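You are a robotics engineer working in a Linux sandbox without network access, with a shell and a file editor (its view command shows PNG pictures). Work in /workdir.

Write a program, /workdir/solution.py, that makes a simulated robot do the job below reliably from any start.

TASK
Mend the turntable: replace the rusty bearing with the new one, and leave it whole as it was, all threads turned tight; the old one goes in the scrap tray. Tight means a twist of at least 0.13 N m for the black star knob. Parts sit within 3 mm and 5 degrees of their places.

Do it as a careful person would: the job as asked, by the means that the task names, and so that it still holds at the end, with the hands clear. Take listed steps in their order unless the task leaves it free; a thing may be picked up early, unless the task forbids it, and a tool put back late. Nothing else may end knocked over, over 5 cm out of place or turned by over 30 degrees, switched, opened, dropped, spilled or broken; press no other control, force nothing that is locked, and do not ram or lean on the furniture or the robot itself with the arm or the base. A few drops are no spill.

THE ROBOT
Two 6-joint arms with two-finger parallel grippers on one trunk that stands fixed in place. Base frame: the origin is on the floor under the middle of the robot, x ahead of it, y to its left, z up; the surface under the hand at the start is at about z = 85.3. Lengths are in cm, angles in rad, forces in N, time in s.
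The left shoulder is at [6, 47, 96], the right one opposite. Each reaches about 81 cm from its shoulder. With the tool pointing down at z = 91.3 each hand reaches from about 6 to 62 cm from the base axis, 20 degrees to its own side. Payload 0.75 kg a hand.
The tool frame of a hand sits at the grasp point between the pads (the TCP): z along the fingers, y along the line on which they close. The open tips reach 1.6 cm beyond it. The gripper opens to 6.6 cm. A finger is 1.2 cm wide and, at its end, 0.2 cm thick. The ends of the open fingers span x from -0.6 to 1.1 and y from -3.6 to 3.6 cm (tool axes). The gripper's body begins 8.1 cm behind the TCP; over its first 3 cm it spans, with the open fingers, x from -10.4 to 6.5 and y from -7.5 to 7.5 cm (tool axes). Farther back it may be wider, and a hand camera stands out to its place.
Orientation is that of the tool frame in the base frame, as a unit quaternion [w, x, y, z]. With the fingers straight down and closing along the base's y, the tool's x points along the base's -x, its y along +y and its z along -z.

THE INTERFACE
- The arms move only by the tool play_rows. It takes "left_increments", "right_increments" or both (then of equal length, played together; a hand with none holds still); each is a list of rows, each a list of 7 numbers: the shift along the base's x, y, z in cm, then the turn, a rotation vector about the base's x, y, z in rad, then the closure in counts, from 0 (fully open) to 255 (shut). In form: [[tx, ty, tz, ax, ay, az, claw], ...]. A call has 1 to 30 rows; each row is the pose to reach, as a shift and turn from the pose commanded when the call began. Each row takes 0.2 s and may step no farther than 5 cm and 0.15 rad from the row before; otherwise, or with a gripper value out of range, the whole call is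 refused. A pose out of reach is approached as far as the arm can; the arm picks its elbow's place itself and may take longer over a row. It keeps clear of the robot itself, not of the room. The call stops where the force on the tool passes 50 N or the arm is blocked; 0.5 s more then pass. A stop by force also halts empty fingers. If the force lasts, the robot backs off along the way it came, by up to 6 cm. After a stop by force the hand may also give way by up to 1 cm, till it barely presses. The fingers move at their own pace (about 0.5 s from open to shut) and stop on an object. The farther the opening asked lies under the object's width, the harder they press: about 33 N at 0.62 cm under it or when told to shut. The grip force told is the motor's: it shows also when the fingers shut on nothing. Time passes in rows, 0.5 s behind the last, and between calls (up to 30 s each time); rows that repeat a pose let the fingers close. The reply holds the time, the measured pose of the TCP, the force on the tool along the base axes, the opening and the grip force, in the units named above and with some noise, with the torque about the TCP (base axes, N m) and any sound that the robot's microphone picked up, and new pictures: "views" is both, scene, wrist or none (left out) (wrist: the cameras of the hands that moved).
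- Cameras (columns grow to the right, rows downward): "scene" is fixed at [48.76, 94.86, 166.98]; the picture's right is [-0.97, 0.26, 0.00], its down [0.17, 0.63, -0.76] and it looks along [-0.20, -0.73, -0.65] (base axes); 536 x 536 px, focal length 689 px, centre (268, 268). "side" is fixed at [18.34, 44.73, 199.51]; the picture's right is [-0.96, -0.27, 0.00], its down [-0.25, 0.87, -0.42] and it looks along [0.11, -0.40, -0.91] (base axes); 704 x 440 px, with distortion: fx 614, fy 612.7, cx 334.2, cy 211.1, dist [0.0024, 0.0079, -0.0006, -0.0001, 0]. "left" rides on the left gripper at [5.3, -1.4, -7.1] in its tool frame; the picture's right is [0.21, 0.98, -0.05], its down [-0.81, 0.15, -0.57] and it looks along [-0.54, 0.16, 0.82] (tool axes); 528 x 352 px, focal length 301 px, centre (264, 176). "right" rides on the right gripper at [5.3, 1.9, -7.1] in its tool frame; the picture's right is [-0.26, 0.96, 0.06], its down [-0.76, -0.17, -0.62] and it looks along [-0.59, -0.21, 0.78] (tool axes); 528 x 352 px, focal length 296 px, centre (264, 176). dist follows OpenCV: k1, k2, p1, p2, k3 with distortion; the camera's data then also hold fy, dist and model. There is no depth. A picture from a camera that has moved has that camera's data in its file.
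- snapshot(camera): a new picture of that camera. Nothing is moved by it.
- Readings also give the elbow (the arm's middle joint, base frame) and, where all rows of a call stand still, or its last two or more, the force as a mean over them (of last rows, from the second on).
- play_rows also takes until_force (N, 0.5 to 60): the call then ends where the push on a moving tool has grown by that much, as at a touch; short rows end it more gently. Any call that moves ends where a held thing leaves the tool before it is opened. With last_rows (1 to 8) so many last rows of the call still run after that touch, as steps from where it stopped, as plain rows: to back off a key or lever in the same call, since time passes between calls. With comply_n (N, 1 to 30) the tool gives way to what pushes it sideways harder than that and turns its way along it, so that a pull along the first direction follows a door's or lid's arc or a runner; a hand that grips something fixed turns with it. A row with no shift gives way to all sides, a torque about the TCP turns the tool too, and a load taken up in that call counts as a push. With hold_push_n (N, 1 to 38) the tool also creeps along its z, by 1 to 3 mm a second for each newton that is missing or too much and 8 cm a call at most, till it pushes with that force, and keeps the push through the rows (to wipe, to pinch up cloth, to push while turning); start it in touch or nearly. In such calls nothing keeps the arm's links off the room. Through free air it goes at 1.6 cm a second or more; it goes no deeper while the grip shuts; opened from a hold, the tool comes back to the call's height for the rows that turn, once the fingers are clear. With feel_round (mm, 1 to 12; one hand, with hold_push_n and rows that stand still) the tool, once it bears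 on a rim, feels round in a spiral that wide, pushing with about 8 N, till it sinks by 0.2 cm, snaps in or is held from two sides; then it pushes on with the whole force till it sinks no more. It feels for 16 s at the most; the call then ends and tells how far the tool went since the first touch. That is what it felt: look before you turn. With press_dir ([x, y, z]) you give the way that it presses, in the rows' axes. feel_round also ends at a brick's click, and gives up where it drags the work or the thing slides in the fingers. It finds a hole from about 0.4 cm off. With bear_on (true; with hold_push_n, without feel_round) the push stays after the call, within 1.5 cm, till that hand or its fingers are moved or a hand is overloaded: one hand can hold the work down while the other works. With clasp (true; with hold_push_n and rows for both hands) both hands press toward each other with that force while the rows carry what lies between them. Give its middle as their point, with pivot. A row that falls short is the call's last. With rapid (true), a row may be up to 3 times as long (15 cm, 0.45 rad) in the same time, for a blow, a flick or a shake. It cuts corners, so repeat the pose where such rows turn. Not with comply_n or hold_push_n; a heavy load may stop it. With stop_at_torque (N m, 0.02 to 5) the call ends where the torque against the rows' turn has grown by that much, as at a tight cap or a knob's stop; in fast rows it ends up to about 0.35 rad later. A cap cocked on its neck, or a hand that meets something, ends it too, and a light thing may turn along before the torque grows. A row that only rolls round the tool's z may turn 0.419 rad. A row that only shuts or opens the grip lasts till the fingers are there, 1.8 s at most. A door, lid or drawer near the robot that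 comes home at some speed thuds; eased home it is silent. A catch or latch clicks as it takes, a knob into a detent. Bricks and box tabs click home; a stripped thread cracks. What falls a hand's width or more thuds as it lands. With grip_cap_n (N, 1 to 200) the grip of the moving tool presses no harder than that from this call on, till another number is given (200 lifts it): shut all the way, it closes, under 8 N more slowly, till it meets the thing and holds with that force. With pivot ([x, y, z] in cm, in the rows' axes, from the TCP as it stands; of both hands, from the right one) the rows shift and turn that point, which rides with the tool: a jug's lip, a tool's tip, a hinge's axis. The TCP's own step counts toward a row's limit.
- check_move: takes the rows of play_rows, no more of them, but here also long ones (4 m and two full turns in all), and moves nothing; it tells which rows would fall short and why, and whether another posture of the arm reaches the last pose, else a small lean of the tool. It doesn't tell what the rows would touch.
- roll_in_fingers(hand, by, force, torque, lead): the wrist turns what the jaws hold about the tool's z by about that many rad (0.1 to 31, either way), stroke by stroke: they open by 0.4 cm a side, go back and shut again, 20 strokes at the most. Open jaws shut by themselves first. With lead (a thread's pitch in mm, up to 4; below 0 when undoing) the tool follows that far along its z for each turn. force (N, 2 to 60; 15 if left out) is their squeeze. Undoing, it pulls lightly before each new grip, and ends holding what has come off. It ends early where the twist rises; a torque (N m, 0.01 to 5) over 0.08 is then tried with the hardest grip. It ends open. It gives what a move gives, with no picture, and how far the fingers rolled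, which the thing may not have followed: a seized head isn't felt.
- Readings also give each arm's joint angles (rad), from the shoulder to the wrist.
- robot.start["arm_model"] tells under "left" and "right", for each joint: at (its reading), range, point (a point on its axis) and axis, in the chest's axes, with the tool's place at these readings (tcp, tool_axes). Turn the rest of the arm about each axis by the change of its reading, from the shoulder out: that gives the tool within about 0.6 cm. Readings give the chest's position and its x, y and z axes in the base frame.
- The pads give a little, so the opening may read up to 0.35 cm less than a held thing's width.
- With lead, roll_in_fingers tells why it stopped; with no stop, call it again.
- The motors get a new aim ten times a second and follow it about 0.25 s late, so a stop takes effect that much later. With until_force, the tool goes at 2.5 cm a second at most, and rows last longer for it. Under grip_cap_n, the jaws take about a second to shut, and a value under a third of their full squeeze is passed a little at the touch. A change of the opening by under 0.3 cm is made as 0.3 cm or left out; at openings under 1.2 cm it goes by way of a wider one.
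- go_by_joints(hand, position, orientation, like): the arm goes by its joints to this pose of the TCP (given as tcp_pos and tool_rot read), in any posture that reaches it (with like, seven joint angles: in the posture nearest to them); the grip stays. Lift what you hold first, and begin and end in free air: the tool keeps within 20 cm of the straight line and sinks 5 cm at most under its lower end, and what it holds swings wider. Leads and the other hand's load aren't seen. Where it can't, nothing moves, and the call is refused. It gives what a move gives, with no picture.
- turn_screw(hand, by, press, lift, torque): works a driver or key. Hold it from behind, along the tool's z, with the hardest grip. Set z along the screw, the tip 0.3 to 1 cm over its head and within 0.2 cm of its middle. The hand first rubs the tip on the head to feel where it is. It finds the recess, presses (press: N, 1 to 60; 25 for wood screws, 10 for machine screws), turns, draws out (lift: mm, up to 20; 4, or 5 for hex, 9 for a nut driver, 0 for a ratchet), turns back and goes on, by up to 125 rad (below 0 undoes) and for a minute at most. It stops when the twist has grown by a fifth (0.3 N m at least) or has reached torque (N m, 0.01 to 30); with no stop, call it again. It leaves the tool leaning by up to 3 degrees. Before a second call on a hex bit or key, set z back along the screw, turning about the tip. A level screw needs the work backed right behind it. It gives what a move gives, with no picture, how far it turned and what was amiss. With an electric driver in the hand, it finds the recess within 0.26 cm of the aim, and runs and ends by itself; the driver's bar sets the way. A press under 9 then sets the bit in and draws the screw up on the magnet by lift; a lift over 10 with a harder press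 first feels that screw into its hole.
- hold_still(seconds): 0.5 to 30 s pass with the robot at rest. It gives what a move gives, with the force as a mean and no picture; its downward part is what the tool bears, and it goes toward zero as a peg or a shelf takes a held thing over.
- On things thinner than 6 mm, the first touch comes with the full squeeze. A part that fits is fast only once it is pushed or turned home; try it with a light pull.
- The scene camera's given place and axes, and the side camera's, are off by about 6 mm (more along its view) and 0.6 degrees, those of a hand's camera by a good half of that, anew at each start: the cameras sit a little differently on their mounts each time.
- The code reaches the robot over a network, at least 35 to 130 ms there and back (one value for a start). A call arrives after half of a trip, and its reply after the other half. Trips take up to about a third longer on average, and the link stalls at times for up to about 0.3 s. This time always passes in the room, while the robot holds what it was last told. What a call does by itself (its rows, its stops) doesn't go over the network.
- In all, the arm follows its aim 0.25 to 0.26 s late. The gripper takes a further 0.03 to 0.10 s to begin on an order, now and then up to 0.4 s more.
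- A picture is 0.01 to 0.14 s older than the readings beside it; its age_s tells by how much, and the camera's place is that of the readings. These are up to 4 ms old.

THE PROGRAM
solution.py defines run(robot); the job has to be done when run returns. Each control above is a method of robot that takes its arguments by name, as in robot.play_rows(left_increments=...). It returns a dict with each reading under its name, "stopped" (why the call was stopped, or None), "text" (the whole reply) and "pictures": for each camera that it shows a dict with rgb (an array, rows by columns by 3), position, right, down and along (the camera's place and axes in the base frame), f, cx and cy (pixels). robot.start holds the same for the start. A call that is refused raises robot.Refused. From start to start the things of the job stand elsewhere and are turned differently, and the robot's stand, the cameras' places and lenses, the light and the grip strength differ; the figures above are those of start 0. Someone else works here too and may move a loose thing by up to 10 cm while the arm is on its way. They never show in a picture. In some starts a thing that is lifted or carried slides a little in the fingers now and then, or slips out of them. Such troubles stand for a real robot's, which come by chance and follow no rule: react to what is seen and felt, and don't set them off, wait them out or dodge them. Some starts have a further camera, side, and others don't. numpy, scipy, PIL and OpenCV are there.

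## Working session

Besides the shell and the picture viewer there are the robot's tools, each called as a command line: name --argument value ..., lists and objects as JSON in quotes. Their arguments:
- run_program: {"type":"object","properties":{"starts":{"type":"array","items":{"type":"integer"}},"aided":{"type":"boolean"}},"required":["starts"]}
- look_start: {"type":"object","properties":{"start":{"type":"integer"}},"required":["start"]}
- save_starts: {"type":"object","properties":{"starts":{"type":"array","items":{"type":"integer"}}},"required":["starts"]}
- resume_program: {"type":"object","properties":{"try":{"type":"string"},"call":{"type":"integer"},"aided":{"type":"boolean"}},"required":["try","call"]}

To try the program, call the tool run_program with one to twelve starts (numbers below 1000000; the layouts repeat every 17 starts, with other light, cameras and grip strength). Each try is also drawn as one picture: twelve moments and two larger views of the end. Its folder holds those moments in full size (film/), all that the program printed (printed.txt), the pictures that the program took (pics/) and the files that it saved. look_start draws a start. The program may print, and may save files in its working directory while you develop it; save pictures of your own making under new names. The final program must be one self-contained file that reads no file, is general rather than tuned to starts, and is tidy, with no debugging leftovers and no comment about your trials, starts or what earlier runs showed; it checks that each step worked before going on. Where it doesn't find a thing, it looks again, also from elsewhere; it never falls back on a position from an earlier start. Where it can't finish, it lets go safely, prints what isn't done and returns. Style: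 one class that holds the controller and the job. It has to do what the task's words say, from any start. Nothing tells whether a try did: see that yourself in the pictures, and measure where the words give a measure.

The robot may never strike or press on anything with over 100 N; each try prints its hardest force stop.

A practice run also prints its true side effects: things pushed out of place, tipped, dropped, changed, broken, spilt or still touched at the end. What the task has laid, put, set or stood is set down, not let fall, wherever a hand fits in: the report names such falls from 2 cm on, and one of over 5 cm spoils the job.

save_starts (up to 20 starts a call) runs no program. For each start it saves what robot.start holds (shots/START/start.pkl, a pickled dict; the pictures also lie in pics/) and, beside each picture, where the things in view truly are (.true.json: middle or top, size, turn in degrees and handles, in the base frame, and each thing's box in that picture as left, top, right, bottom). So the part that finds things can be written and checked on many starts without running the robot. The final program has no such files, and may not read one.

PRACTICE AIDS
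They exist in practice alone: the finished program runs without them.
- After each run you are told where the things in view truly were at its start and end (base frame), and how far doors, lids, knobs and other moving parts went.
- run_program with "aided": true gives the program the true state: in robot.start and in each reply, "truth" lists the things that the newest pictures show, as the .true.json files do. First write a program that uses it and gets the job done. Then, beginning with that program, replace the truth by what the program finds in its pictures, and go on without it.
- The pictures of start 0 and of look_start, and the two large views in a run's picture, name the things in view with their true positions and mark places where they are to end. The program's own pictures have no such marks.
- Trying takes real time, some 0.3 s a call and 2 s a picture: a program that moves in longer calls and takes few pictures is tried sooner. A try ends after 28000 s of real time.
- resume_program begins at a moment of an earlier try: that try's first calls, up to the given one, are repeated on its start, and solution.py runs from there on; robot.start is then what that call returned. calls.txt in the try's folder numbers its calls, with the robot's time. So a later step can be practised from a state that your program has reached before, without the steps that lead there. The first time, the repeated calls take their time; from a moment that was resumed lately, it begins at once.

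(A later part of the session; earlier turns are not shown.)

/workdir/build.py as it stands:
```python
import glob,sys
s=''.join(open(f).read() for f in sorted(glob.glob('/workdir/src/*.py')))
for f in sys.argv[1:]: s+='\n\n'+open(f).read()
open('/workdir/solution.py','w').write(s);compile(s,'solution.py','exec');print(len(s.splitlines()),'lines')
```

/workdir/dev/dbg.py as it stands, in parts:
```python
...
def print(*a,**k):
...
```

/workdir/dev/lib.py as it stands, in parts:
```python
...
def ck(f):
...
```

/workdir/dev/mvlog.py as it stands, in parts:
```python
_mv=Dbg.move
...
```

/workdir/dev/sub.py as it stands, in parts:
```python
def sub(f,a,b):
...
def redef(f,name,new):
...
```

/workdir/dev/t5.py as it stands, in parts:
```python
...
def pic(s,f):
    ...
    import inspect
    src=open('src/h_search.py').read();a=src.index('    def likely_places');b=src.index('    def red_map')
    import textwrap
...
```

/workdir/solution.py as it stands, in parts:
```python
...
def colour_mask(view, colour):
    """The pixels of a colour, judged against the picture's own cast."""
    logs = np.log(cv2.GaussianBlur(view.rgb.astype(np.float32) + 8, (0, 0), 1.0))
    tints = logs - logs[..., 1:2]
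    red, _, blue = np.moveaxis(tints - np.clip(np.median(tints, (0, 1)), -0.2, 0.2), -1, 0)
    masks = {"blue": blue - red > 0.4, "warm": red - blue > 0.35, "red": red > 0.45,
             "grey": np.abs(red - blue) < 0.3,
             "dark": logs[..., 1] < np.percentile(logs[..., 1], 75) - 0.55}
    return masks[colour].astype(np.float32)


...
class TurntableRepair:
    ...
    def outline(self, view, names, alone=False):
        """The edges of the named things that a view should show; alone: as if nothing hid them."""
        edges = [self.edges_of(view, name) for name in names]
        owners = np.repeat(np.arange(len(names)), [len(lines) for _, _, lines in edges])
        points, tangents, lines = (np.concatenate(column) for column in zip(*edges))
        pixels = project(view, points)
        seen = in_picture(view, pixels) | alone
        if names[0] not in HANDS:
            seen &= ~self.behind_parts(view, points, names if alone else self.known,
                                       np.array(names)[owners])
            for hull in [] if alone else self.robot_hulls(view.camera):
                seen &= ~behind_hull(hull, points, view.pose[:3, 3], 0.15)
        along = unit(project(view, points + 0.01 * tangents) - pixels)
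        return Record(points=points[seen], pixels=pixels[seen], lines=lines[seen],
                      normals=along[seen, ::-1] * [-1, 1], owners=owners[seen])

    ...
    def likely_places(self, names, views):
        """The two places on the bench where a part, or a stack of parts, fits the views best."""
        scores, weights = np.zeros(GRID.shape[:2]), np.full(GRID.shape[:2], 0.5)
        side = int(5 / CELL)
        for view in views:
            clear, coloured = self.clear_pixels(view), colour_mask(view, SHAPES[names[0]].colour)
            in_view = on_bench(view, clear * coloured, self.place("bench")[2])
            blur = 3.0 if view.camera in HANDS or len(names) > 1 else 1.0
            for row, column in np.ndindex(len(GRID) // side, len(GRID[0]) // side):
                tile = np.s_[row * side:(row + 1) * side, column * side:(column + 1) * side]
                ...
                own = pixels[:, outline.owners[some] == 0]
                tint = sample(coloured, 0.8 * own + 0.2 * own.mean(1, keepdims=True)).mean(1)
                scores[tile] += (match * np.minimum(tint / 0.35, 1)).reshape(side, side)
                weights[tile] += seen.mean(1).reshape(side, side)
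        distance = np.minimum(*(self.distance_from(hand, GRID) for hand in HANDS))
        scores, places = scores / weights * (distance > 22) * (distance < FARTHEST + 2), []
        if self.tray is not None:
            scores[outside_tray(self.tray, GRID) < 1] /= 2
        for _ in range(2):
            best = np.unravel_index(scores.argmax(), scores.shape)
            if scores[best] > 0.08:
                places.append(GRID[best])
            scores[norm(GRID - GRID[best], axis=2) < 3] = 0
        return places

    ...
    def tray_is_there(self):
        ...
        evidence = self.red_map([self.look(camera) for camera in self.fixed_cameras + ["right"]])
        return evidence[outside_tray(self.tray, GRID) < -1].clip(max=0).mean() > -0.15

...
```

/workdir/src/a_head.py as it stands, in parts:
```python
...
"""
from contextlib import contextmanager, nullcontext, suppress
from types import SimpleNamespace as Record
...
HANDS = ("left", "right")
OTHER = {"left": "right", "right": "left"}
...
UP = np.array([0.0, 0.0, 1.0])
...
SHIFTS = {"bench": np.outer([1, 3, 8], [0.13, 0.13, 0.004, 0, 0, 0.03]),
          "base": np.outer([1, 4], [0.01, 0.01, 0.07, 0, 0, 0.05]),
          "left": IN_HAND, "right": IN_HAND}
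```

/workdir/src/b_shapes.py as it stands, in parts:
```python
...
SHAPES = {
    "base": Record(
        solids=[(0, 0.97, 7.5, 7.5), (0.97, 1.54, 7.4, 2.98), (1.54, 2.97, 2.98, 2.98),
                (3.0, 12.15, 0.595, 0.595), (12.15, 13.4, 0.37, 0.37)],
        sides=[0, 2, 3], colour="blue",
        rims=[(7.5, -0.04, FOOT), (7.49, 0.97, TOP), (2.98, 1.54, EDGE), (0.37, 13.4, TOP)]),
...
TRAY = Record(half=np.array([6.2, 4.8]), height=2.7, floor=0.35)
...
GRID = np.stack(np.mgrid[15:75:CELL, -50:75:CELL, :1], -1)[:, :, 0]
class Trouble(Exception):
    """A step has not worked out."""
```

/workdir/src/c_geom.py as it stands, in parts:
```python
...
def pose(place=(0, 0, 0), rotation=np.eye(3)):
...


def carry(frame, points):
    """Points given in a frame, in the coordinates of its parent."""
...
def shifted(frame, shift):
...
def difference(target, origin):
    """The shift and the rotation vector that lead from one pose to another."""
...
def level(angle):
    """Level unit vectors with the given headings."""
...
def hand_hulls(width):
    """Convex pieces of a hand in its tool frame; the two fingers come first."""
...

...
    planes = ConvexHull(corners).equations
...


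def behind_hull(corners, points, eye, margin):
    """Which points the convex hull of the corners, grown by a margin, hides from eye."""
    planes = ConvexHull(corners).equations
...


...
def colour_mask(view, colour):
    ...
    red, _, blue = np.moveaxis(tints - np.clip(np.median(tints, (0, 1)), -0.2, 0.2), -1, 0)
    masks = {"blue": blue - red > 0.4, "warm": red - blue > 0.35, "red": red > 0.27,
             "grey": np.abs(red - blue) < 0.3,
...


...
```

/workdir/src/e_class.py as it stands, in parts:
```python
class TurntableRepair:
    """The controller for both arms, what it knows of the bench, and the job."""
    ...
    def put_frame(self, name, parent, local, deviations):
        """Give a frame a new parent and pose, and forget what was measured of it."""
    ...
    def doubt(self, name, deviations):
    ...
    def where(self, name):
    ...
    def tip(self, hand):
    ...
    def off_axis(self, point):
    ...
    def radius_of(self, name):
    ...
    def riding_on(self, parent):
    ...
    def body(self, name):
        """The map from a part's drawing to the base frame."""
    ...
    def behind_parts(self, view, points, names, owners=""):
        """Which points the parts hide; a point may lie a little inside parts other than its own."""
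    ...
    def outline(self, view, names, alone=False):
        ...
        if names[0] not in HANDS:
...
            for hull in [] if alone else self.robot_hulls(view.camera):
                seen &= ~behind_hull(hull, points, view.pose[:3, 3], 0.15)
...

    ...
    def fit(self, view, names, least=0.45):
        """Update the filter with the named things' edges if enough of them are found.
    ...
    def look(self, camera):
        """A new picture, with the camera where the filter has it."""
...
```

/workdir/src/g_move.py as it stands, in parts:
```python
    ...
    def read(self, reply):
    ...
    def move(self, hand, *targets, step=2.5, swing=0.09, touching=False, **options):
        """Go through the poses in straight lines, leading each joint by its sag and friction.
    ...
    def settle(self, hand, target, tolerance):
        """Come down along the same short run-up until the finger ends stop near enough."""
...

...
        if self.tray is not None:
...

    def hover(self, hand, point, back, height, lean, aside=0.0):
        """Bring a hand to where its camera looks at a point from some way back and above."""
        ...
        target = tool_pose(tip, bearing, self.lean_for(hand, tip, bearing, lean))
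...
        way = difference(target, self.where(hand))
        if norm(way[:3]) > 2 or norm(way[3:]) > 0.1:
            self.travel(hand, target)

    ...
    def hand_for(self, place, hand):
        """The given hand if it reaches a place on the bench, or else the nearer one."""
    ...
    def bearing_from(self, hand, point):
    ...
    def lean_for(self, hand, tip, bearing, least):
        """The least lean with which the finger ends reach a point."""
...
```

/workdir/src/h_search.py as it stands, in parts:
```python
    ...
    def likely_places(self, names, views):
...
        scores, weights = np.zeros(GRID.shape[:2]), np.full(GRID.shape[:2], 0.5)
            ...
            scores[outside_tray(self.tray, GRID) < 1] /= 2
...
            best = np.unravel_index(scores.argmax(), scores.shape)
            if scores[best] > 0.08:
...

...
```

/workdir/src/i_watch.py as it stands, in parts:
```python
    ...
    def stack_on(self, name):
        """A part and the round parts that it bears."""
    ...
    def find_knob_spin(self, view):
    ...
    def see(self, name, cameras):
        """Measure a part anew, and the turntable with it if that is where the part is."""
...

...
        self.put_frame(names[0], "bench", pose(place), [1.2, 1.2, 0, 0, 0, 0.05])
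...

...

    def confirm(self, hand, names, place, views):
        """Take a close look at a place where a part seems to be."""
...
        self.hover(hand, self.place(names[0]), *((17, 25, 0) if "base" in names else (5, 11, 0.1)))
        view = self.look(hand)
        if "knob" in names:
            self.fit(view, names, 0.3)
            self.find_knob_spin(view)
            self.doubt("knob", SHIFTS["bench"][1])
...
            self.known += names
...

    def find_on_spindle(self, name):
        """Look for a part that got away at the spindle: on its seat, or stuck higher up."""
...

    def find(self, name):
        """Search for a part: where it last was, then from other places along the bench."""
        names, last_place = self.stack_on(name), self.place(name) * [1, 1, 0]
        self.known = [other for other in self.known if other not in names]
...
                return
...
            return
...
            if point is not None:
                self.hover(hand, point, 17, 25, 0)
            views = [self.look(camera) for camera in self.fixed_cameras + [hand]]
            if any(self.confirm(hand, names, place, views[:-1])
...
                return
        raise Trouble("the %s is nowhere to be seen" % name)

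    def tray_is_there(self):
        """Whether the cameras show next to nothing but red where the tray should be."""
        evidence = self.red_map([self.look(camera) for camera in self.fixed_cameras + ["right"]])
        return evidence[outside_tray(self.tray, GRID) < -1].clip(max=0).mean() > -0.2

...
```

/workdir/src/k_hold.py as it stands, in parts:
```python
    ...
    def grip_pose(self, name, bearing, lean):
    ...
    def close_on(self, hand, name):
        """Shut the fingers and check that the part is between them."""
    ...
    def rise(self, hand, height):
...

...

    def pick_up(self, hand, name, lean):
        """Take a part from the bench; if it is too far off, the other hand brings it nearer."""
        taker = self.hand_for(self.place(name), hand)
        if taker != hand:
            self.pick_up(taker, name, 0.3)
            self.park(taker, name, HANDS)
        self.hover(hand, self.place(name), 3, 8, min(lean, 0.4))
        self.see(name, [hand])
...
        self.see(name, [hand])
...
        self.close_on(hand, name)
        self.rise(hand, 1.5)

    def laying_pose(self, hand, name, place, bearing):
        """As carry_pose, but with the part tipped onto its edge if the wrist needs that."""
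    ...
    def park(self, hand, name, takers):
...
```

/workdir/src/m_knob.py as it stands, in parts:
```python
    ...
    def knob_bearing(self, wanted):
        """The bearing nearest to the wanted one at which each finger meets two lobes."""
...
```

```bash
cd /workdir && python3 - <<'E'
import sys;sys.path.insert(0,'dev')
from sub import *
sub('src/c_geom.py','"red": red > 0.45','"red": red > 0.27')
sub('src/i_watch.py','.mean() > -0.15','.mean() > -0.2')
sub('src/e_class.py','''            seen &= ~self.behind_parts(view, points, names if alone else self.known,
                                       np.array(names)[owners])
''','''            in_the_way = names if alone else {*names, *self.known}
            seen &= ~self.behind_parts(view, points, in_the_way, np.array(names)[owners])
''')
sub('src/h_search.py','''"""The two places on the bench where a part, or a stack of parts, fits the views best."""''','''"""The places on the bench where a part, or a stack of parts, matches the views best."""''')
sub('src/h_search.py','''        for _ in range(2):
            best =''','''        for other in self.riding_on("bench"):
            scores[norm((GRID - self.place(other))[..., :2], axis=2) < self.radius_of(other)] = 0
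        for _ in range(8):
            best =''')
redef('src/i_watch.py','confirm','''
    def fit_at(self, names, place, views):
        """Fit things near a place of the bench. Returns how well the views show them there."""
        self.put_frame(names[0], "bench", pose(place), [1.2, 1.2, 0, 0, 0, 0.05])
        shares = [self.fit(view, names, 0.6) for view in views]
        return sum(filter(None, shares)) / (len(shares) - shares.count(None) + 0.5)

    def best_places(self, names, views):
        """The one or two likely places, if any, that are worth a close look."""
        state, covariance, scores = self.state.copy(), self.covariance.copy(), {}
        for place in self.likely_places(names, views):
            scores[tuple(place)] = self.fit_at(names, place, views)
            self.state, self.covariance = state.copy(), covariance.copy()
        return [place for place in sorted(scores, key=scores.get)[:-3:-1] if scores[place] > 0.25]

    def confirm(self, hand, names, place, views):
        """Take a close look at a place where a part seems to be."""
        hand = self.hand_for(place, hand)
        self.fit_at(names, place, views)
        self.hover(hand, self.place(names[0]), *((17, 25, 0) if "base" in names else (5, 11, 0.1)))
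        view = self.look(hand)
        if "knob" in names:
            self.fit(view, names, 0.3)
            self.find_knob_spin(view)
            self.doubt("knob", SHIFTS["bench"][1])
        if self.fit(view, names, 0.55):
            self.known += names
        return names[0] in self.known
''')
redef('src/i_watch.py','find','''
    def find(self, name):
        """Search for a part: where it last was, then from other places along the bench."""
        names, last_place = self.stack_on(name), self.place(name) * [1, 1, 0]
        self.known = [other for other in self.known if other not in names]
        hand = "right" if name == "rusty bearing" else "left"
        if name != "base" and self.off_axis(last_place) < 2:
            if self.find_on_spindle(name):
                return
        elif last_place.any() and self.confirm(hand, names, last_place, []):
            return
        lookouts = [(each, point) for each in (hand, OTHER[hand])
                    for point in self.lookouts(each, self.tip(each))]
        for hand, point in [(hand, None)] + lookouts:
            if point is not None:
                self.hover(hand, point, 17, 25, 0)
            views = [self.look(camera) for camera in self.fixed_cameras + [hand]]
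            if any(self.confirm(hand, names, place, views[:-1])
                   for place in self.best_places(names, views)):
                return
        raise Trouble("the %s is nowhere to be seen" % name)
''')
sub('src/g_move.py','''        way = difference(target, self.where(hand))
        if norm(way[:3]) > 2 or''','''        while self.leeway(hand, target) < 2:
            target = shifted(target, UP)
        way = difference(target, self.where(hand))
        if norm(way[:3]) > 2 or''')
sub('src/g_move.py','''    def hover(self''','''    def leeway(self, hand, target, but=None):
        """About how near a hand at this pose comes to the parts that stand about and the tray."""
        circle, points = level(np.linspace(0, 2 * np.pi, 48)), [np.zeros((1, 3))]
        for name in set(self.riding_on("bench") + self.riding_on("base")) - {but}:
            points += [carry(self.body(name), share * radius * circle + top * UP)
                       for _, top, radius, _ in SHAPES[name].solids for share in (0.75, 1)]
        if self.tray is not None:
            rim = circle / np.abs(circle[:, :2] / TRAY.half).max(1, keepdims=True)
            points.append(carry(self.tray, rim) + self.place("bench") + TRAY.height * UP)
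        points = carry(inv(target), np.vstack(points))
        return min(outside_hull(hull, points).min() for hull in hand_hulls(self.arms[hand].width))

    def hover(self''')
sub('src/c_geom.py','''def behind_hull(''','''def outside_hull(corners, points):
    """About how far points lie outside the convex hull of the corners."""
    planes = ConvexHull(corners).equations
    return (points @ planes[:, :3].T + planes[:, 3]).max(1)


def behind_hull(''')
redef('src/k_hold.py','pick_up','''
    def roomiest_grip(self, hand, name, least_lean):
        """The bearing and lean for taking a part from the bench without touching its neighbours."""
        radial, costs = self.bearing_from(hand, self.place(name)), {}
        for bearing in radial + np.linspace(-1.2, 1.2, 13):
            bearing = self.knob_bearing(bearing) if name == "knob" else bearing
            with suppress(Trouble):
                grip = bearing, self.lean_for(hand, self.place(name) + 3 * UP, bearing, least_lean)
                leeway = self.leeway(hand, self.grip_pose(name, *grip), but=name)
                costs[grip] = abs(bearing - radial) - 3 * min(leeway, 0.7)
        if not costs:
            raise Trouble("the %s is out of the %s hand's reach" % (name, hand))
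        return min(costs, key=costs.get)

    def pick_up(self, hand, name, lean):
        """Take a part from the bench; if it is too far off, the other hand brings it nearer."""
        taker = self.hand_for(self.place(name), hand)
        if taker != hand:
            self.pick_up(taker, name, 0.3)
            self.park(taker, name, HANDS)
        self.hover(hand, self.place(name), 3, 8, min(lean, 0.4))
        self.see(name, [hand])
        grip = self.roomiest_grip(hand, name, lean)
        self.move(hand, *(shifted(self.grip_pose(name, *grip), height * UP) for height in (6, 2.8)))
        self.see(name, [hand])
        self.settle(hand, self.grip_pose(name, *grip), 0.1)
        self.close_on(hand, name)
        self.rise(hand, 1.5)
''')
sub('src/a_head.py','contextmanager, nullcontext','contextmanager, nullcontext, suppress')
E
cat > dev/t6.py <<'E'
__name__='x';exec(open('/workdir/dev/t5.py').read())
_fa=TurntableRepair.fit_at
def fa(s,n,p,v):
    r=_fa(s,n,p,v);R.append(np.r_[p[:2],r]);return r
TurntableRepair.fit_at=fa
for d in sorted(glob.glob('runs/023*')):
    s=ck(d+'/ck_15.pkl');F=sorted(glob.glob(d+'/pics/*.png'));i=[k for k,f in enumerate(F) if 'scene' in f][2]
    V=[pic(s,f) for f in F[i:i+1+len(s.fixed_cameras)]];R=[];t=time.time()
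    T=[l for l in open(d+'/dbg.txt') if 'new be' in l and ' T ' in l][0].split(' T ')[1][:12]
    b=s.best_places(['new bearing'],V)
    print(d[-7:],T,len(b),*[r for r in R if r[2]>0],'%.0fs'%(time.time()-t))
E
python3 dev/t6.py
```

```text
start23 [33.8 36.9 8 1 [34.   37.    0.57] [ 68.75 -29.     0.17] [65.25 30.25  0.19] 3s
start24 [42.1 36.7 8 1 [42.5  36.5   0.33] 3s
start25 [41.3 26.  8 2 [41.25 26.25  0.69] [31.25 12.    0.41] 3s
start26 [42.8 19.2 8 0 3s
start28 [37.4 28.5 8 1 [37.5  28.25  0.33] 3s
start29 [35.5 30.5 8 1 [35.5  30.75  0.55] 3s
start30 [41.8 32.4 8 0 3s
start31 [37.1 33.2 8 2 [37.   33.5   0.59] [ 16.75 -25.5    0.47] 3s
start32 [42.4 25.5 8 2 [42.25 25.25  0.49] [ 28.25 -26.25   0.47] 2s
start33 [34.9 31.1 8 2 [35.  31.5  0.6] [ 52.  -36.    0.3] 3s
```

```bash
cd /workdir; python3 build.py dev/dbg.py dev/mvlog.py
```

```text
1701 lines
```

run_program --starts '[34,35,36,37,38,39,40,41,42,43,44,45]' --aided true

```text
start 34: the program ran to its end; ended at 1138 s after 605 calls; force stops 0; side effects: none; picture: runs/024_start34/film.png
truly, at the start (base frame, cm): turntable base middle [45.3, 7.0, 92.3], turned -89.0 degrees; new bearing middle [42.5, 28.9, 86.1], turned -52.0 degrees; aluminium turntable disc middle [45.3, 7.0, 92.9], turned -89.0 degrees; centring cone middle [45.3, 7.0, 95.4], turned -89.0 degrees; brass collar middle [45.3, 7.0, 97.3], turned -89.0 degrees; black star knob middle [45.3, 7.0, 99.7], turned 1.0 degrees; scrap top [41.7, -21.0, 85.6], turned -91.0 degrees; scrap tray middle [41.7, -21.0, 86.6], turned -91.0 degrees
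truly, at the end (base frame, cm): turntable base middle [45.3, 7.5, 92.3], turned -89.0 degrees; new bearing middle [45.3, 7.5, 89.2], turned -60.0 degrees; copper earth ring middle [45.3, 7.5, 90.8], turned -89.0 degrees; aluminium turntable disc middle [45.3, 7.5, 92.9], turned -89.0 degrees; centring cone middle [45.3, 7.5, 95.4], turned -89.0 degrees; brass collar middle [45.3, 7.5, 97.3], turned -89.0 degrees; black star knob middle [45.3, 7.5, 99.6], turned 25.0 degrees; rusty bearing middle [41.8, -21.0, 86.5], turned -162.0 degrees; scrap top [41.7, -21.0, 85.6], turned -91.0 degrees; scrap tray middle [41.7, -21.0, 86.6], turned -91.0 degrees; first bench drawer middle [44.9, 31.8, 71.3], slid to 0.0 (shut 0.0, open 36.0); blue leg of the angle gauge middle [72.3, -42.8, 86.6], turned to 0.0 degrees (shut 0.0, open 180.0); angle gauge middle [72.1, -42.9, 86.4], turned -72.0 degrees; rusty pry bar middle [71.9, 49.0, 89.8], turned -69.0 degrees; second bench drawer middle [46.0, -17.6, 71.3], slid to 0.0 (shut 0.0, open 36.0); chipping hammer middle [72.9, -53.2, 86.5], turned -1.0 degrees
truly, parts that move: first bench drawer slides from 0 (shut) to 360 (open) mm: 0 at the start, 0 to 0 on the way, 0 at the end; second bench drawer slides from 0 (shut) to 360 (open) mm: 0 at the start, 0 to 0 on the way, 0 at the end; blue leg of the angle gauge turns from 0 (shut) to 180 (open) degrees: 0 at the start, 0 to 0 on the way, 0 at the end
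Trying again, as the rusty bearing has slipped out of the fingers.
The turntable is mended and the rusty bearing is in the scrap tray.

start 35: the program ran to its end; ended at 1021 s after 574 calls; force stops 0; side effects: none; picture: runs/024_start35/film.png
truly, at the start (base frame, cm): turntable base middle [42.5, 11.1, 91.3], turned -86.0 degrees; new bearing middle [36.3, 27.8, 85.8], turned 36.0 degrees; aluminium turntable disc middle [42.5, 11.1, 91.9], turned -86.0 degrees; centring cone middle [42.5, 11.1, 94.1], turned -86.0 degrees; brass collar middle [42.5, 11.1, 95.8], turned -86.0 degrees; black star knob middle [42.5, 11.1, 98.1], turned -163.0 degrees; scrap top [48.3, -13.5, 85.4], turned -100.0 degrees; scrap tray middle [48.3, -13.5, 86.3], turned -100.0 degrees; pen cap middle [68.7, 22.4, 89.5], turned 90.0 degrees; first bench drawer middle [41.1, 35.9, 71.1], slid to 0.0 (shut 0.0, open 36.0); second bench drawer middle [44.3, -13.4, 71.1], slid to 0.0 (shut 0.0, open 36.0)
truly, at the end (base frame, cm): turntable base middle [43.1, 11.0, 91.3], turned -94.0 degrees; new bearing middle [43.1, 11.0, 88.6], turned 29.0 degrees; copper earth ring middle [43.1, 11.0, 90.0], turned -90.0 degrees; aluminium turntable disc middle [43.1, 11.0, 91.9], turned -91.0 degrees; centring cone middle [43.1, 11.0, 94.1], turned -90.0 degrees; brass collar middle [43.1, 10.9, 95.8], turned -90.0 degrees; black star knob middle [43.1, 11.0, 97.9], turned -50.0 degrees; rusty bearing middle [48.2, -13.1, 86.2], turned -164.0 degrees; scrap top [48.3, -13.5, 85.4], turned -100.0 degrees; scrap tray middle [48.3, -13.5, 86.3], turned -100.0 degrees; blue leg of the angle gauge middle [65.5, -34.4, 86.2], turned to 0.0 degrees (shut 0.0, open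 180.0); angle gauge middle [65.3, -34.3, 86.0], turned -110.0 degrees; chipping hammer middle [68.3, -46.3, 86.3], turned -24.0 degrees; rusty pry bar middle [67.5, 54.2, 89.6], turned -66.0 degrees; first bench drawer middle [41.1, 35.9, 71.1], slid to 0.0 (shut 0.0, open 36.0); pen cap middle [68.7, 22.4, 89.5], turned 90.0 degrees
truly, parts that move: first bench drawer slides from 0 (shut) to 360 (open) mm: 0 at the start, 0 to 0 on the way, 0 at the end; second bench drawer slides from 0 (shut) to 360 (open) mm: 0 at the start, 0 to 0 on the way, 0 at the end; blue leg of the angle gauge turns from 0 (shut) to 180 (open) degrees: 0 at the start, 0 to 0 on the way, 0 at the end
The turntable is mended and the rusty bearing is in the scrap tray.

start 36: the program ran to its end; ended at 1125 s after 641 calls; force stops 0; side effects: none; picture: runs/024_start36/film.png
truly, at the start (base frame, cm): turntable base middle [46.7, 9.0, 90.5], turned -83.0 degrees; new bearing middle [42.0, 25.3, 85.0], turned -46.0 degrees; aluminium turntable disc middle [46.7, 9.0, 91.1], turned -83.0 degrees; centring cone middle [46.7, 9.0, 93.3], turned -83.0 degrees; brass collar middle [46.7, 9.0, 94.9], turned -83.0 degrees; black star knob middle [46.7, 9.0, 96.9], turned -83.0 degrees; scrap top [48.8, -13.5, 84.7], turned -73.0 degrees; scrap tray middle [48.8, -13.5, 85.7], turned -73.0 degrees; first bench drawer middle [38.6, 33.0, 70.3], slid to 5.52 (shut 0.0, open 36.0)
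truly, at the end (base frame, cm): turntable base middle [46.8, 9.1, 90.5], turned -82.0 degrees; new bearing middle [46.8, 9.2, 87.8], turned -58.0 degrees; copper earth ring middle [46.8, 9.2, 89.2], turned -88.0 degrees; aluminium turntable disc middle [46.8, 9.1, 91.1], turned -86.0 degrees; centring cone middle [46.8, 9.2, 93.3], turned -83.0 degrees; brass collar middle [46.8, 9.2, 94.9], turned -75.0 degrees; black star knob middle [46.8, 9.1, 96.9], turned -80.0 degrees; rusty bearing middle [49.1, -13.2, 85.4], turned -135.0 degrees; scrap top [48.8, -13.5, 84.7], turned -73.0 degrees; scrap tray middle [48.8, -13.5, 85.7], turned -73.0 degrees; first bench drawer middle [38.6, 33.0, 70.3], slid to 5.52 (shut 0.0, open 36.0); blue leg of the angle gauge middle [69.3, -37.0, 85.6], turned to 0.0 degrees (shut 0.0, open 180.0); angle gauge middle [69.0, -37.0, 85.4], turned -88.0 degrees; rusty pry bar middle [69.5, 53.2, 88.8], turned -63.0 degrees; pen cap middle [72.5, 21.6, 88.6], turned 94.0 degrees; loose paper sheet middle [72.2, 46.1, 84.3], its own corners [[57.4, 56.7, 84.3], [67.1, 28.6, 84.4], [87.0, 35.5, 84.3], [77.3, 63.5, 84.4]], 100% lying open
truly, parts that move: first bench drawer slides from 0 (shut) to 360 (open) mm: 55.2 at the start, 55.2 to 55.2 on the way, 55.2 at the end; second bench drawer slides from 0 (shut) to 360 (open) mm: 0 at the start, 0 to 0 on the way, 0 at the end; blue leg of the angle gauge turns from 0 (shut) to 180 (open) degrees: 0 at the start, 0 to 0 on the way, 0 at the end
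The turntable is mended and the rusty bearing is in the scrap tray.

start 37: the program ran to its end; ended at 1084 s after 612 calls; force stops 0; side effects: none; picture: runs/024_start37/film.png
truly, at the start (base frame, cm): turntable base middle [47.2, 8.6, 91.4], turned -86.0 degrees; new bearing middle [38.9, 27.2, 85.4], turned 140.0 degrees; aluminium turntable disc middle [47.2, 8.6, 92.1], turned -86.0 degrees; centring cone middle [47.2, 8.6, 94.5], turned -86.0 degrees; brass collar middle [47.2, 8.6, 96.3], turned -86.0 degrees; black star knob middle [47.2, 8.6, 98.5], turned -86.0 degrees; scrap top [52.0, -17.9, 85.0], turned -69.0 degrees; scrap tray middle [52.0, -17.9, 85.9], turned -69.0 degrees
truly, at the end (base frame, cm): turntable base middle [47.2, 9.1, 91.4], turned -92.0 degrees; new bearing middle [47.2, 9.1, 88.5], turned 121.0 degrees; copper earth ring middle [47.2, 9.1, 90.0], turned -87.0 degrees; aluminium turntable disc middle [47.2, 9.1, 92.1], turned -87.0 degrees; centring cone middle [47.2, 9.1, 94.5], turned -88.0 degrees; brass collar middle [47.2, 9.1, 96.3], turned -88.0 degrees; black star knob middle [47.2, 9.1, 98.5], turned -44.0 degrees; rusty bearing middle [52.5, -17.8, 85.8], turned -126.0 degrees; scrap top [52.1, -17.8, 85.0], turned -69.0 degrees; scrap tray middle [52.1, -17.8, 85.9], turned -69.0 degrees; first bench drawer middle [45.7, 33.4, 70.6], slid to 0.0 (shut 0.0, open 36.0); rusty pry bar middle [71.9, 51.8, 89.1], turned -66.0 degrees; blue leg of the angle gauge middle [74.0, -37.1, 85.8], turned to 0.0 degrees (shut 0.0, open 180.0); angle gauge middle [73.8, -37.1, 85.6], turned -86.0 degrees; pen cap middle [73.6, 20.2, 89.0], turned 92.0 degrees; loose paper sheet middle [74.3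, 44.6, 84.6], its own corners [[60.0, 55.8, 84.6], [68.4, 27.4, 84.7], [88.6, 33.3, 84.6], [80.2, 61.8, 84.7]], 100% lying open
truly, parts that move: first bench drawer slides from 0 (shut) to 360 (open) mm: 0 at the start, 0 to 0 on the way, 0 at the end; second bench drawer slides from 0 (shut) to 360 (open) mm: 0 at the start, 0 to 0 on the way, 0 at the end; blue leg of the angle gauge turns from 0 (shut) to 180 (open) degrees: 0 at the start, 0 to 0 on the way, 0 at the end
The turntable is mended and the rusty bearing is in the scrap tray.

start 38: the program ran to its end; ended at 1084 s after 587 calls; force stops 0; side effects: none; picture: runs/024_start38/film.png
truly, at the start (base frame, cm): turntable base middle [37.8, 13.5, 92.0], turned -92.0 degrees; new bearing middle [33.5, 31.5, 85.7], turned 91.0 degrees; aluminium turntable disc middle [37.8, 13.5, 92.6], turned -92.0 degrees; centring cone middle [37.8, 13.5, 95.1], turned -92.0 degrees; brass collar middle [37.8, 13.5, 97.0], turned -92.0 degrees; black star knob middle [37.8, 13.5, 99.3], turned -92.0 degrees; scrap top [34.4, -3.1, 85.3], turned -79.0 degrees; tacked tee joint middle [38.1, -69.7, 89.2], turned -84.0 degrees; scrap tray middle [34.4, -3.1, 86.2], turned -79.0 degrees; chipping hammer middle [62.0, -48.0, 86.2], turned -4.0 degrees; steel welding plate middle [38.8, -77.5, 86.0], turned -92.0 degrees; pen cap middle [65.0, 22.3, 89.3], turned 85.0 degrees; blue leg of the angle gauge middle [60.3, -32.6, 86.1], turned to 0.0 degrees (shut 0.0, open 180.0)
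truly, at the end (base frame, cm): turntable base middle [38.0, 13.7, 92.0], turned -92.0 degrees; new bearing middle [38.0, 13.6, 88.9], turned 73.0 degrees; copper earth ring middle [38.0, 13.7, 90.5], turned -92.0 degrees; aluminium turntable disc middle [38.0, 13.7, 92.6], turned -91.0 degrees; centring cone middle [38.0, 13.7, 95.1], turned -91.0 degrees; brass collar middle [38.0, 13.7, 97.0], turned -92.0 degrees; black star knob middle [38.0, 13.7, 99.3], turned -29.0 degrees; rusty bearing middle [34.6, -2.7, 86.1], turned -165.0 degrees; scrap top [34.5, -3.0, 85.3], turned -79.0 degrees; blue leg of the angle gauge middle [60.3, -32.6, 86.1], turned to 0.0 degrees (shut 0.0, open 180.0); angle gauge middle [60.1, -32.5, 85.9], turned -109.0 degrees; chipping hammer middle [62.0, -48.0, 86.2], turned -4.0 degrees; rusty pry bar middle [66.7, 54.0, 89.4], turned -72.0 degrees; pen cap middle [65.0, 22.3, 89.3], turned 85.0 degrees; steel rule middle [60.3, -17.8, 84.9], turned -178.0 degrees; first bench drawer middle [38.7, 38.3, 70.9], slid to 0.0 (shut 0.0, open 36.0)
truly, parts that move: blue leg of the angle gauge turns from 0 (shut) to 180 (open) degrees: 0 at the start, 0 to 0 on the way, 0 at the end; first bench drawer slides from 0 (shut) to 360 (open) mm: 0 at the start, 0 to 0 on the way, 0 at the end; second bench drawer slides from 0 (shut) to 360 (open) mm: 0 at the start, 0 to 0 on the way, 0 at the end; third bench drawer slides from 0 (shut) to 360 (open) mm: 0 at the start, 0 to 0 on the way, 0 at the end
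The turntable is mended and the rusty bearing is in the scrap tray.

start 39: the program ran to its end; ended at 1210 s after 728 calls; force stops 0; side effects: none; picture: runs/024_start39/film.png
truly, at the start (base frame, cm): turntable base middle [46.6, 7.1, 90.7], turned -89.0 degrees; new bearing middle [43.2, 22.7, 84.8], turned 153.0 degrees; aluminium turntable disc middle [46.6, 7.1, 91.3], turned -89.0 degrees; centring cone middle [46.6, 7.1, 93.7], turned -89.0 degrees; brass collar middle [46.6, 7.1, 95.5], turned -89.0 degrees; black star knob middle [46.6, 7.1, 97.6], turned -89.0 degrees; scrap top [40.7, -14.2, 84.4], turned -98.0 degrees; scrap tray middle [40.7, -14.2, 85.4], turned -98.0 degrees
truly, at the end (base frame, cm): turntable base middle [46.7, 7.1, 90.7], turned -104.0 degrees; new bearing middle [46.7, 7.1, 87.8], turned 149.0 degrees; aluminium turntable disc middle [46.7, 7.1, 91.3], turned -87.0 degrees; centring cone middle [46.7, 7.1, 93.7], turned -87.0 degrees; brass collar middle [46.7, 7.1, 95.5], turned -87.0 degrees; black star knob middle [54.9, 17.7, 85.5], turned -34.0 degrees; rusty bearing middle [41.2, -13.9, 85.2], turned -163.0 degrees; scrap top [40.7, -14.2, 84.4], turned -98.0 degrees; scrap tray middle [40.7, -14.2, 85.4], turned -98.0 degrees; blue leg of the angle gauge middle [68.4, -41.9, 85.2], turned to 0.0 degrees (shut 0.0, open 180.0); angle gauge middle [68.2, -41.8, 85.0], turned -92.0 degrees; first bench drawer middle [46.3, 31.9, 70.1], slid to 0.0 (shut 0.0, open 36.0); rusty pry bar middle [73.4, 49.0, 88.5], turned -69.0 degrees; second bench drawer middle [47.2, -17.5, 70.1], slid to 0.0 (shut 0.0, open 36.0); steel rule middle [72.1, -23.1, 84.1], turned -176.0 degrees; loose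 paper sheet middle [75.4, 41.6, 84.1], its own corners [[61.7, 53.6, 84.1], [68.7, 24.7, 84.1], [89.1, 29.6, 84.1], [82.1, 58.5, 84.1]], 100% lying open
truly, parts that move: second bench drawer slides from 0 (shut) to 360 (open) mm: 0 at the start, 0 to 0 on the way, 0 at the end; first bench drawer slides from 0 (shut) to 360 (open) mm: 0 at the start, 0 to 0 on the way, 0 at the end; blue leg of the angle gauge turns from 0 (shut) to 180 (open) degrees: 0 at the start, 0 to 0 on the way, 0 at the end
Trying again, as the knob is not where it was.
Trying again, as the knob is nowhere to be seen.
Trying again, as the knob is nowhere to be seen.
Trying again, as the knob is nowhere to be seen.
Trying again, as the knob is nowhere to be seen.
Trying again, as the knob is nowhere to be seen.
Stopped, as the knob is nowhere to be seen. Not done: screw the knob tight.

start 40: the program ran to its end; ended at 980 s after 566 calls; force stops 0; side effects: none; picture: runs/024_start40/film.png
truly, at the start (base frame, cm): turntable base middle [40.5, 10.3, 91.4], turned -91.0 degrees; new bearing middle [33.8, 36.9, 85.5], turned 160.0 degrees; aluminium turntable disc middle [40.5, 10.3, 92.0], turned -91.0 degrees; centring cone middle [40.5, 10.3, 94.4], turned -91.0 degrees; brass collar middle [40.5, 10.3, 96.2], turned -91.0 degrees; black star knob middle [40.5, 10.3, 98.5], turned 79.0 degrees; scrap top [36.6, -15.1, 85.1], turned -63.0 degrees; scrap tray middle [36.6, -15.1, 86.0], turned -63.0 degrees; second bench drawer middle [35.5, -14.2, 70.7], slid to 4.62 (shut 0.0, open 36.0); first bench drawer middle [37.4, 35.2, 70.7], slid to 3.85 (shut 0.0, open 36.0)
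truly, at the end (base frame, cm): turntable base middle [40.7, 10.8, 91.4], turned -91.0 degrees; new bearing middle [40.7, 10.8, 88.5], turned 124.0 degrees; copper earth ring middle [40.7, 10.8, 90.0], turned -91.0 degrees; aluminium turntable disc middle [40.7, 10.8, 92.0], turned -89.0 degrees; centring cone middle [40.7, 10.8, 94.4], turned -91.0 degrees; brass collar middle [40.7, 10.8, 96.2], turned -90.0 degrees; black star knob middle [40.7, 10.8, 98.3], turned 77.0 degrees; rusty bearing middle [36.9, -14.9, 85.9], turned -144.0 degrees; scrap top [36.6, -15.1, 85.1], turned -63.0 degrees; scrap tray middle [36.6, -15.1, 86.0], turned -63.0 degrees; blue leg of the angle gauge middle [63.1, -41.0, 85.9], turned to 0.0 degrees (shut 0.0, open 180.0); angle gauge middle [62.9, -41.1, 85.7], turned -59.0 degrees; steel rule middle [63.0, -26.4, 84.7], turned -168.0 degrees; first bench drawer middle [37.4, 35.2, 70.7], slid to 3.85 (shut 0.0, open 36.0); rusty pry bar middle [69.0, 51.1, 89.1], turned -71.0 degrees; pen cap middle [67.5, 19.5, 89.0], turned 87.0 degrees
truly, parts that move: second bench drawer slides from 0 (shut) to 360 (open) mm: 46.2 at the start, 46.2 to 46.2 on the way, 46.2 at the end; first bench drawer slides from 0 (shut) to 360 (open) mm: 38.5 at the start, 38.5 to 38.5 on the way, 38.5 at the end; blue leg of the angle gauge turns from 0 (shut) to 180 (open) degrees: 0 at the start, 0 to 0 on the way, 0 at the end
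The turntable is mended and the rusty bearing is in the scrap tray.

start 41: the program ran to its end; ended at 1134 s after 698 calls; force stops 0; side effects: none; picture: runs/024_start41/film.png
truly, at the start (base frame, cm): turntable base middle [45.4, 13.5, 91.7], turned -95.0 degrees; new bearing middle [42.1, 36.7, 85.8], turned 1.0 degrees; aluminium turntable disc middle [45.4, 13.5, 92.3], turned -95.0 degrees; centring cone middle [45.4, 13.5, 94.7], turned -95.0 degrees; brass collar middle [45.4, 13.5, 96.5], turned -95.0 degrees; black star knob middle [45.4, 13.5, 98.8], turned 147.0 degrees; scrap top [40.0, -7.4, 85.4], turned -90.0 degrees; scrap tray middle [40.0, -7.4, 86.3], turned -90.0 degrees; second bench drawer middle [38.3, -10.6, 71.1], slid to 5.07 (shut 0.0, open 36.0)
truly, at the end (base frame, cm): turntable base middle [45.8, 13.4, 91.7], turned -95.0 degrees; aluminium turntable disc middle [45.8, 13.4, 92.3], turned -94.0 degrees; centring cone middle [45.8, 13.4, 94.7], turned -95.0 degrees; brass collar middle [45.8, 13.3, 96.5], turned -90.0 degrees; black star knob middle [43.9, 28.3, 86.4], turned -18.0 degrees; rusty bearing middle [40.4, -7.1, 86.2], turned -168.0 degrees; scrap top [40.0, -7.4, 85.4], turned -90.0 degrees; blue leg of the angle gauge middle [66.5, -37.8, 86.3], turned to 0.0 degrees (shut 0.0, open 180.0); angle gauge middle [66.2, -37.8, 86.1], turned -81.0 degrees; scrap tray middle [40.0, -7.4, 86.3], turned -90.0 degrees; chipping hammer middle [68.2, -47.9, 86.2], turned -1.0 degrees; first bench drawer middle [47.9, 38.2, 71.1], slid to 0.0 (shut 0.0, open 36.0); pen cap middle [73.3, 20.7, 89.3], turned 83.0 degrees; rusty pry bar middle [76.8, 52.2, 89.5], turned -75.0 degrees; wire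 brush middle [78.0, -29.8, 86.8], turned 166.0 degrees; third bench drawer middle [38.8, -60.2, 71.1], slid to 0.0 (shut 0.0, open 36.0)
truly, parts that move: second bench drawer slides from 0 (shut) to 360 (open) mm: 50.7 at the start, 50.7 to 50.7 on the way, 50.7 at the end; first bench drawer slides from 0 (shut) to 360 (open) mm: 0 at the start, 0 to 0 on the way, 0 at the end; blue leg of the angle gauge turns from 0 (shut) to 180 (open) degrees: 0 at the start, 0 to 0 on the way, 0 at the end; third bench drawer slides from 0 (shut) to 360 (open) mm: 0 at the start, 0 to 0 on the way, 0 at the end
Trying again, as the knob is not where it was.
Trying again, as the knob is nowhere to be seen.
Trying again, as the knob is nowhere to be seen.
Trying again, as the knob is nowhere to be seen.
Trying again, as the knob is nowhere to be seen.
Trying again, as the knob is nowhere to be seen.
Stopped, as the knob is nowhere to be seen. Not done: screw the knob tight.

start 42: the program ran to its end; ended at 1035 s after 589 calls; force stops 0; side effects: none; picture: runs/024_start42/film.png
truly, at the start (base frame, cm): turntable base middle [47.3, 8.8, 90.9], turned -88.0 degrees; new bearing middle [41.3, 25.9, 85.1], turned -45.0 degrees; aluminium turntable disc middle [47.3, 8.8, 91.4], turned -88.0 degrees; centring cone middle [47.3, 8.8, 93.8], turned -88.0 degrees; brass collar middle [47.3, 8.8, 95.6], turned -88.0 degrees; black star knob middle [47.3, 8.8, 97.7], turned -88.0 degrees; scrap top [41.3, -10.0, 84.7], turned -88.0 degrees; scrap tray middle [41.3, -10.0, 85.7], turned -88.0 degrees
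truly, at the end (base frame, cm): turntable base middle [47.2, 9.0, 90.9], turned -87.0 degrees; new bearing middle [47.2, 9.0, 88.0], turned -58.0 degrees; copper earth ring middle [47.2, 9.0, 89.5], turned -88.0 degrees; aluminium turntable disc middle [47.2, 9.0, 91.4], turned -88.0 degrees; centring cone middle [47.2, 9.0, 93.8], turned -89.0 degrees; brass collar middle [47.2, 9.0, 95.6], turned -88.0 degrees; black star knob middle [47.2, 9.0, 97.7], turned 82.0 degrees; rusty bearing middle [41.5, -10.0, 85.5], turned -157.0 degrees; scrap top [41.4, -10.3, 84.7], turned -88.0 degrees; scrap tray middle [41.4, -10.3, 85.7], turned -88.0 degrees; blue leg of the angle gauge middle [69.5, -35.9, 85.5], turned to 0.0 degrees (shut 0.0, open 180.0); first bench drawer middle [46.6, 33.6, 70.4], slid to 0.0 (shut 0.0, open 36.0); angle gauge middle [69.3, -35.9, 85.3], turned -95.0 degrees; rusty pry bar middle [73.4, 51.2, 88.8], turned -68.0 degrees; pen cap middle [73.9, 19.5, 88.6], turned 90.0 degrees; loose paper sheet middle [75.6, 43.8, 84.4], its own corners [[61.7, 55.6, 84.4], [69.2, 26.8, 84.4], [89.5, 32.1, 84.3], [82.0, 60.9, 84.4]], 100% lying open
truly, parts that move: blue leg of the angle gauge turns from 0 (shut) to 180 (open) degrees: 0 at the start, 0 to 0 on the way, 0 at the end; second bench drawer slides from 0 (shut) to 360 (open) mm: 0 at the start, 0 to 0 on the way, 0 at the end; first bench drawer slides from 0 (shut) to 360 (open) mm: 0 at the start, 0 to 0 on the way, 0 at the end
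Trying again, as the new bearing is not where it was.
The turntable is mended and the rusty bearing is in the scrap tray.

start 43: the program ran to its end; ended at 1177 s after 728 calls; force stops 0; side effects: none; picture: runs/024_start43/film.png
truly, at the start (base frame, cm): turntable base middle [43.7, 6.1, 91.8], turned -94.0 degrees; new bearing middle [42.8, 19.2, 85.6], turned -100.0 degrees; aluminium turntable disc middle [43.7, 6.1, 92.4], turned -94.0 degrees; centring cone middle [43.7, 6.1, 95.0], turned -94.0 degrees; brass collar middle [43.7, 6.1, 96.9], turned -94.0 degrees; black star knob middle [43.7, 6.1, 99.3], turned -64.0 degrees; scrap top [36.9, -19.8, 85.1], turned -91.0 degrees; scrap tray middle [36.9, -19.8, 86.1], turned -91.0 degrees
truly, at the end (base frame, cm): turntable base middle [43.8, 6.1, 91.8], turned -94.0 degrees; aluminium turntable disc middle [43.8, 6.1, 92.4], turned -91.0 degrees; centring cone middle [43.8, 6.1, 95.0], turned -92.0 degrees; brass collar middle [43.8, 6.1, 96.9], turned -93.0 degrees; black star knob middle [47.5, 15.2, 86.2], turned 93.0 degrees; rusty bearing middle [37.4, -19.5, 86.0], turned -163.0 degrees; scrap top [36.9, -19.8, 85.1], turned -91.0 degrees; scrap tray middle [36.9, -19.8, 86.1], turned -91.0 degrees; blue leg of the angle gauge middle [63.4, -47.1, 86.0], turned to 0.0 degrees (shut 0.0, open 180.0); angle gauge middle [63.2, -47.1, 85.8], turned -83.0 degrees; first bench drawer middle [45.6, 30.8, 70.8], slid to 0.0 (shut 0.0, open 36.0); steel rule middle [67.3, -25.4, 84.8], turned 161.0 degrees; chipping hammer middle [65.7, -56.4, 86.0], turned -6.0 degrees; rusty pry bar middle [74.2, 45.4, 89.2], turned -74.0 degrees; loose paper sheet middle [75.5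, 37.9, 84.8], its own corners [[62.9, 51.0, 84.8], [67.3, 21.7, 84.8], [88.1, 24.8, 84.8], [83.7, 54.1, 84.8]], 100% lying open; pen cap middle [71.5, 14.7, 88.6], turned 89.0 degrees
truly, parts that move: second bench drawer slides from 0 (shut) to 360 (open) mm: 0 at the start, 0 to 0 on the way, 0 at the end; first bench drawer slides from 0 (shut) to 360 (open) mm: 0 at the start, 0 to 0 on the way, 0 at the end; blue leg of the angle gauge turns from 0 (shut) to 180 (open) degrees: 0 at the start, 0 to 0 on the way, 0 at the end; third bench drawer slides from 0 (shut) to 360 (open) mm: 0 at the start, 0 to 0 on the way, 0 at the end; electrode holder lever turns from 0 (shut) to 17 (open) degrees: -0 at the start, -0 to -0 on the way, -0 at the end
Trying again, as the new bearing has slipped out of the fingers.
Trying again, as the new bearing has slid in the fingers.
Trying again, as the disc has slipped out of the fingers.
Trying again, as the knob is not where it was.
Trying again, as the knob is nowhere to be seen.
Trying again, as the knob is nowhere to be seen.
Trying again, as the knob is nowhere to be seen.
Trying again, as the knob is nowhere to be seen.
Trying again, as the knob is nowhere to be seen.
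Stopped, as the knob is nowhere to be seen. Not done: screw the knob tight.

start 44: the program ran to its end; ended at 1026 s after 563 calls; force stops 0; side effects: none; picture: runs/024_start44/film.png
truly, at the start (base frame, cm): turntable base middle [39.1, 16.4, 91.9], turned -89.0 degrees; new bearing middle [33.5, 32.7, 85.9], turned -111.0 degrees; aluminium turntable disc middle [39.1, 16.4, 92.5], turned -89.0 degrees; centring cone middle [39.1, 16.4, 94.9], turned -89.0 degrees; brass collar middle [39.1, 16.4, 96.8], turned -89.0 degrees; black star knob middle [39.1, 16.4, 99.1], turned -27.0 degrees; scrap top [44.5, -9.4, 85.5], turned -101.0 degrees; scrap tray middle [44.5, -9.4, 86.5], turned -101.0 degrees; second bench drawer middle [36.6, -8.2, 71.2], slid to 3.14 (shut 0.0, open 36.0); pen cap middle [66.0, 27.9, 89.1], turned 94.0 degrees
truly, at the end (base frame, cm): turntable base middle [39.1, 16.4, 91.9], turned -89.0 degrees; new bearing middle [39.2, 16.4, 89.0], turned -115.0 degrees; aluminium turntable disc middle [39.2, 16.4, 92.5], turned -87.0 degrees; centring cone middle [39.2, 16.4, 94.9], turned -87.0 degrees; brass collar middle [39.2, 16.4, 96.8], turned -89.0 degrees; black star knob middle [39.1, 16.4, 98.9], turned -61.0 degrees; rusty bearing middle [44.9, -9.2, 86.3], turned -173.0 degrees; scrap top [44.6, -9.4, 85.5], turned -101.0 degrees; blue leg of the angle gauge middle [61.9, -32.6, 86.4], turned to 0.0 degrees (shut 0.0, open 180.0); angle gauge middle [61.7, -32.5, 86.2], turned -112.0 degrees; pen cap middle [66.0, 27.9, 89.1], turned 94.0 degrees; tacked tee joint middle [43.6, -66.6, 89.7], turned -81.0 degrees; scrap tray middle [44.6, -9.4, 86.5], turned -101.0 degrees; rusty pry bar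 middle [66.0, 58.3, 89.7], turned -69.0 degrees; chipping hammer middle [69.7, -46.8, 86.3], turned 20.0 degrees; steel welding plate middle [44.8, -74.5, 86.3], turned -89.0 degrees
truly, parts that move: second bench drawer slides from 0 (shut) to 360 (open) mm: 31.4 at the start, 31.4 to 31.4 on the way, 31.4 at the end; first bench drawer slides from 0 (shut) to 360 (open) mm: 0 at the start, 0 to 0 on the way, 0 at the end; blue leg of the angle gauge turns from 0 (shut) to 180 (open) degrees: 0 at the start, 0 to 0 on the way, 0 at the end
Trying again, as the fingers did not get hold of the copper ring.
Trying again, as the copper ring is not where it was.
The turntable is mended and the rusty bearing is in the scrap tray.

start 45: the program ran to its end; ended at 1047 s after 591 calls; force stops 0; side effects: none; picture: runs/024_start45/film.png
truly, at the start (base frame, cm): turntable base middle [45.7, 7.5, 91.4], turned -85.0 degrees; new bearing middle [37.4, 28.5, 85.3], turned -91.0 degrees; aluminium turntable disc middle [45.7, 7.5, 92.0], turned -85.0 degrees; centring cone middle [45.7, 7.5, 94.5], turned -85.0 degrees; brass collar middle [45.7, 7.5, 96.3], turned -85.0 degrees; black star knob middle [45.7, 7.5, 98.6], turned 87.0 degrees; scrap top [51.5, -20.7, 84.9], turned -95.0 degrees; scrap tray middle [51.5, -20.7, 85.9], turned -95.0 degrees
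truly, at the end (base frame, cm): turntable base middle [45.6, 7.7, 91.4], turned -84.0 degrees; new bearing middle [45.6, 7.7, 88.4], turned -106.0 degrees; copper earth ring middle [45.6, 7.7, 90.0], turned -86.0 degrees; aluminium turntable disc middle [45.6, 7.7, 92.0], turned -84.0 degrees; centring cone middle [45.7, 7.7, 94.5], turned -86.0 degrees; brass collar middle [45.7, 7.7, 96.3], turned -86.0 degrees; black star knob middle [45.6, 7.7, 98.5], turned 15.0 degrees; rusty bearing middle [51.7, -20.6, 85.7], turned -153.0 degrees; scrap top [51.5, -20.7, 84.9], turned -95.0 degrees; scrap tray middle [51.5, -20.7, 85.9], turned -95.0 degrees; rusty pry bar middle [69.4, 51.3, 89.1], turned -65.0 degrees; second bench drawer middle [41.9, -17.6, 70.6], slid to 6.33 (shut 0.0, open 36.0)
truly, parts that move: first bench drawer slides from 0 (shut) to 360 (open) mm: 0 at the start, 0 to 0 on the way, 0 at the end; second bench drawer slides from 0 (shut) to 360 (open) mm: 63.3 at the start, 63.3 to 63.3 on the way, 63.3 at the end; blue leg of the angle gauge turns from 0 (shut) to 180 (open) degrees: 0 at the start, 0 to 0 on the way, 0 at the end
The turntable is mended and the rusty bearing is in the scrap tray.
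```

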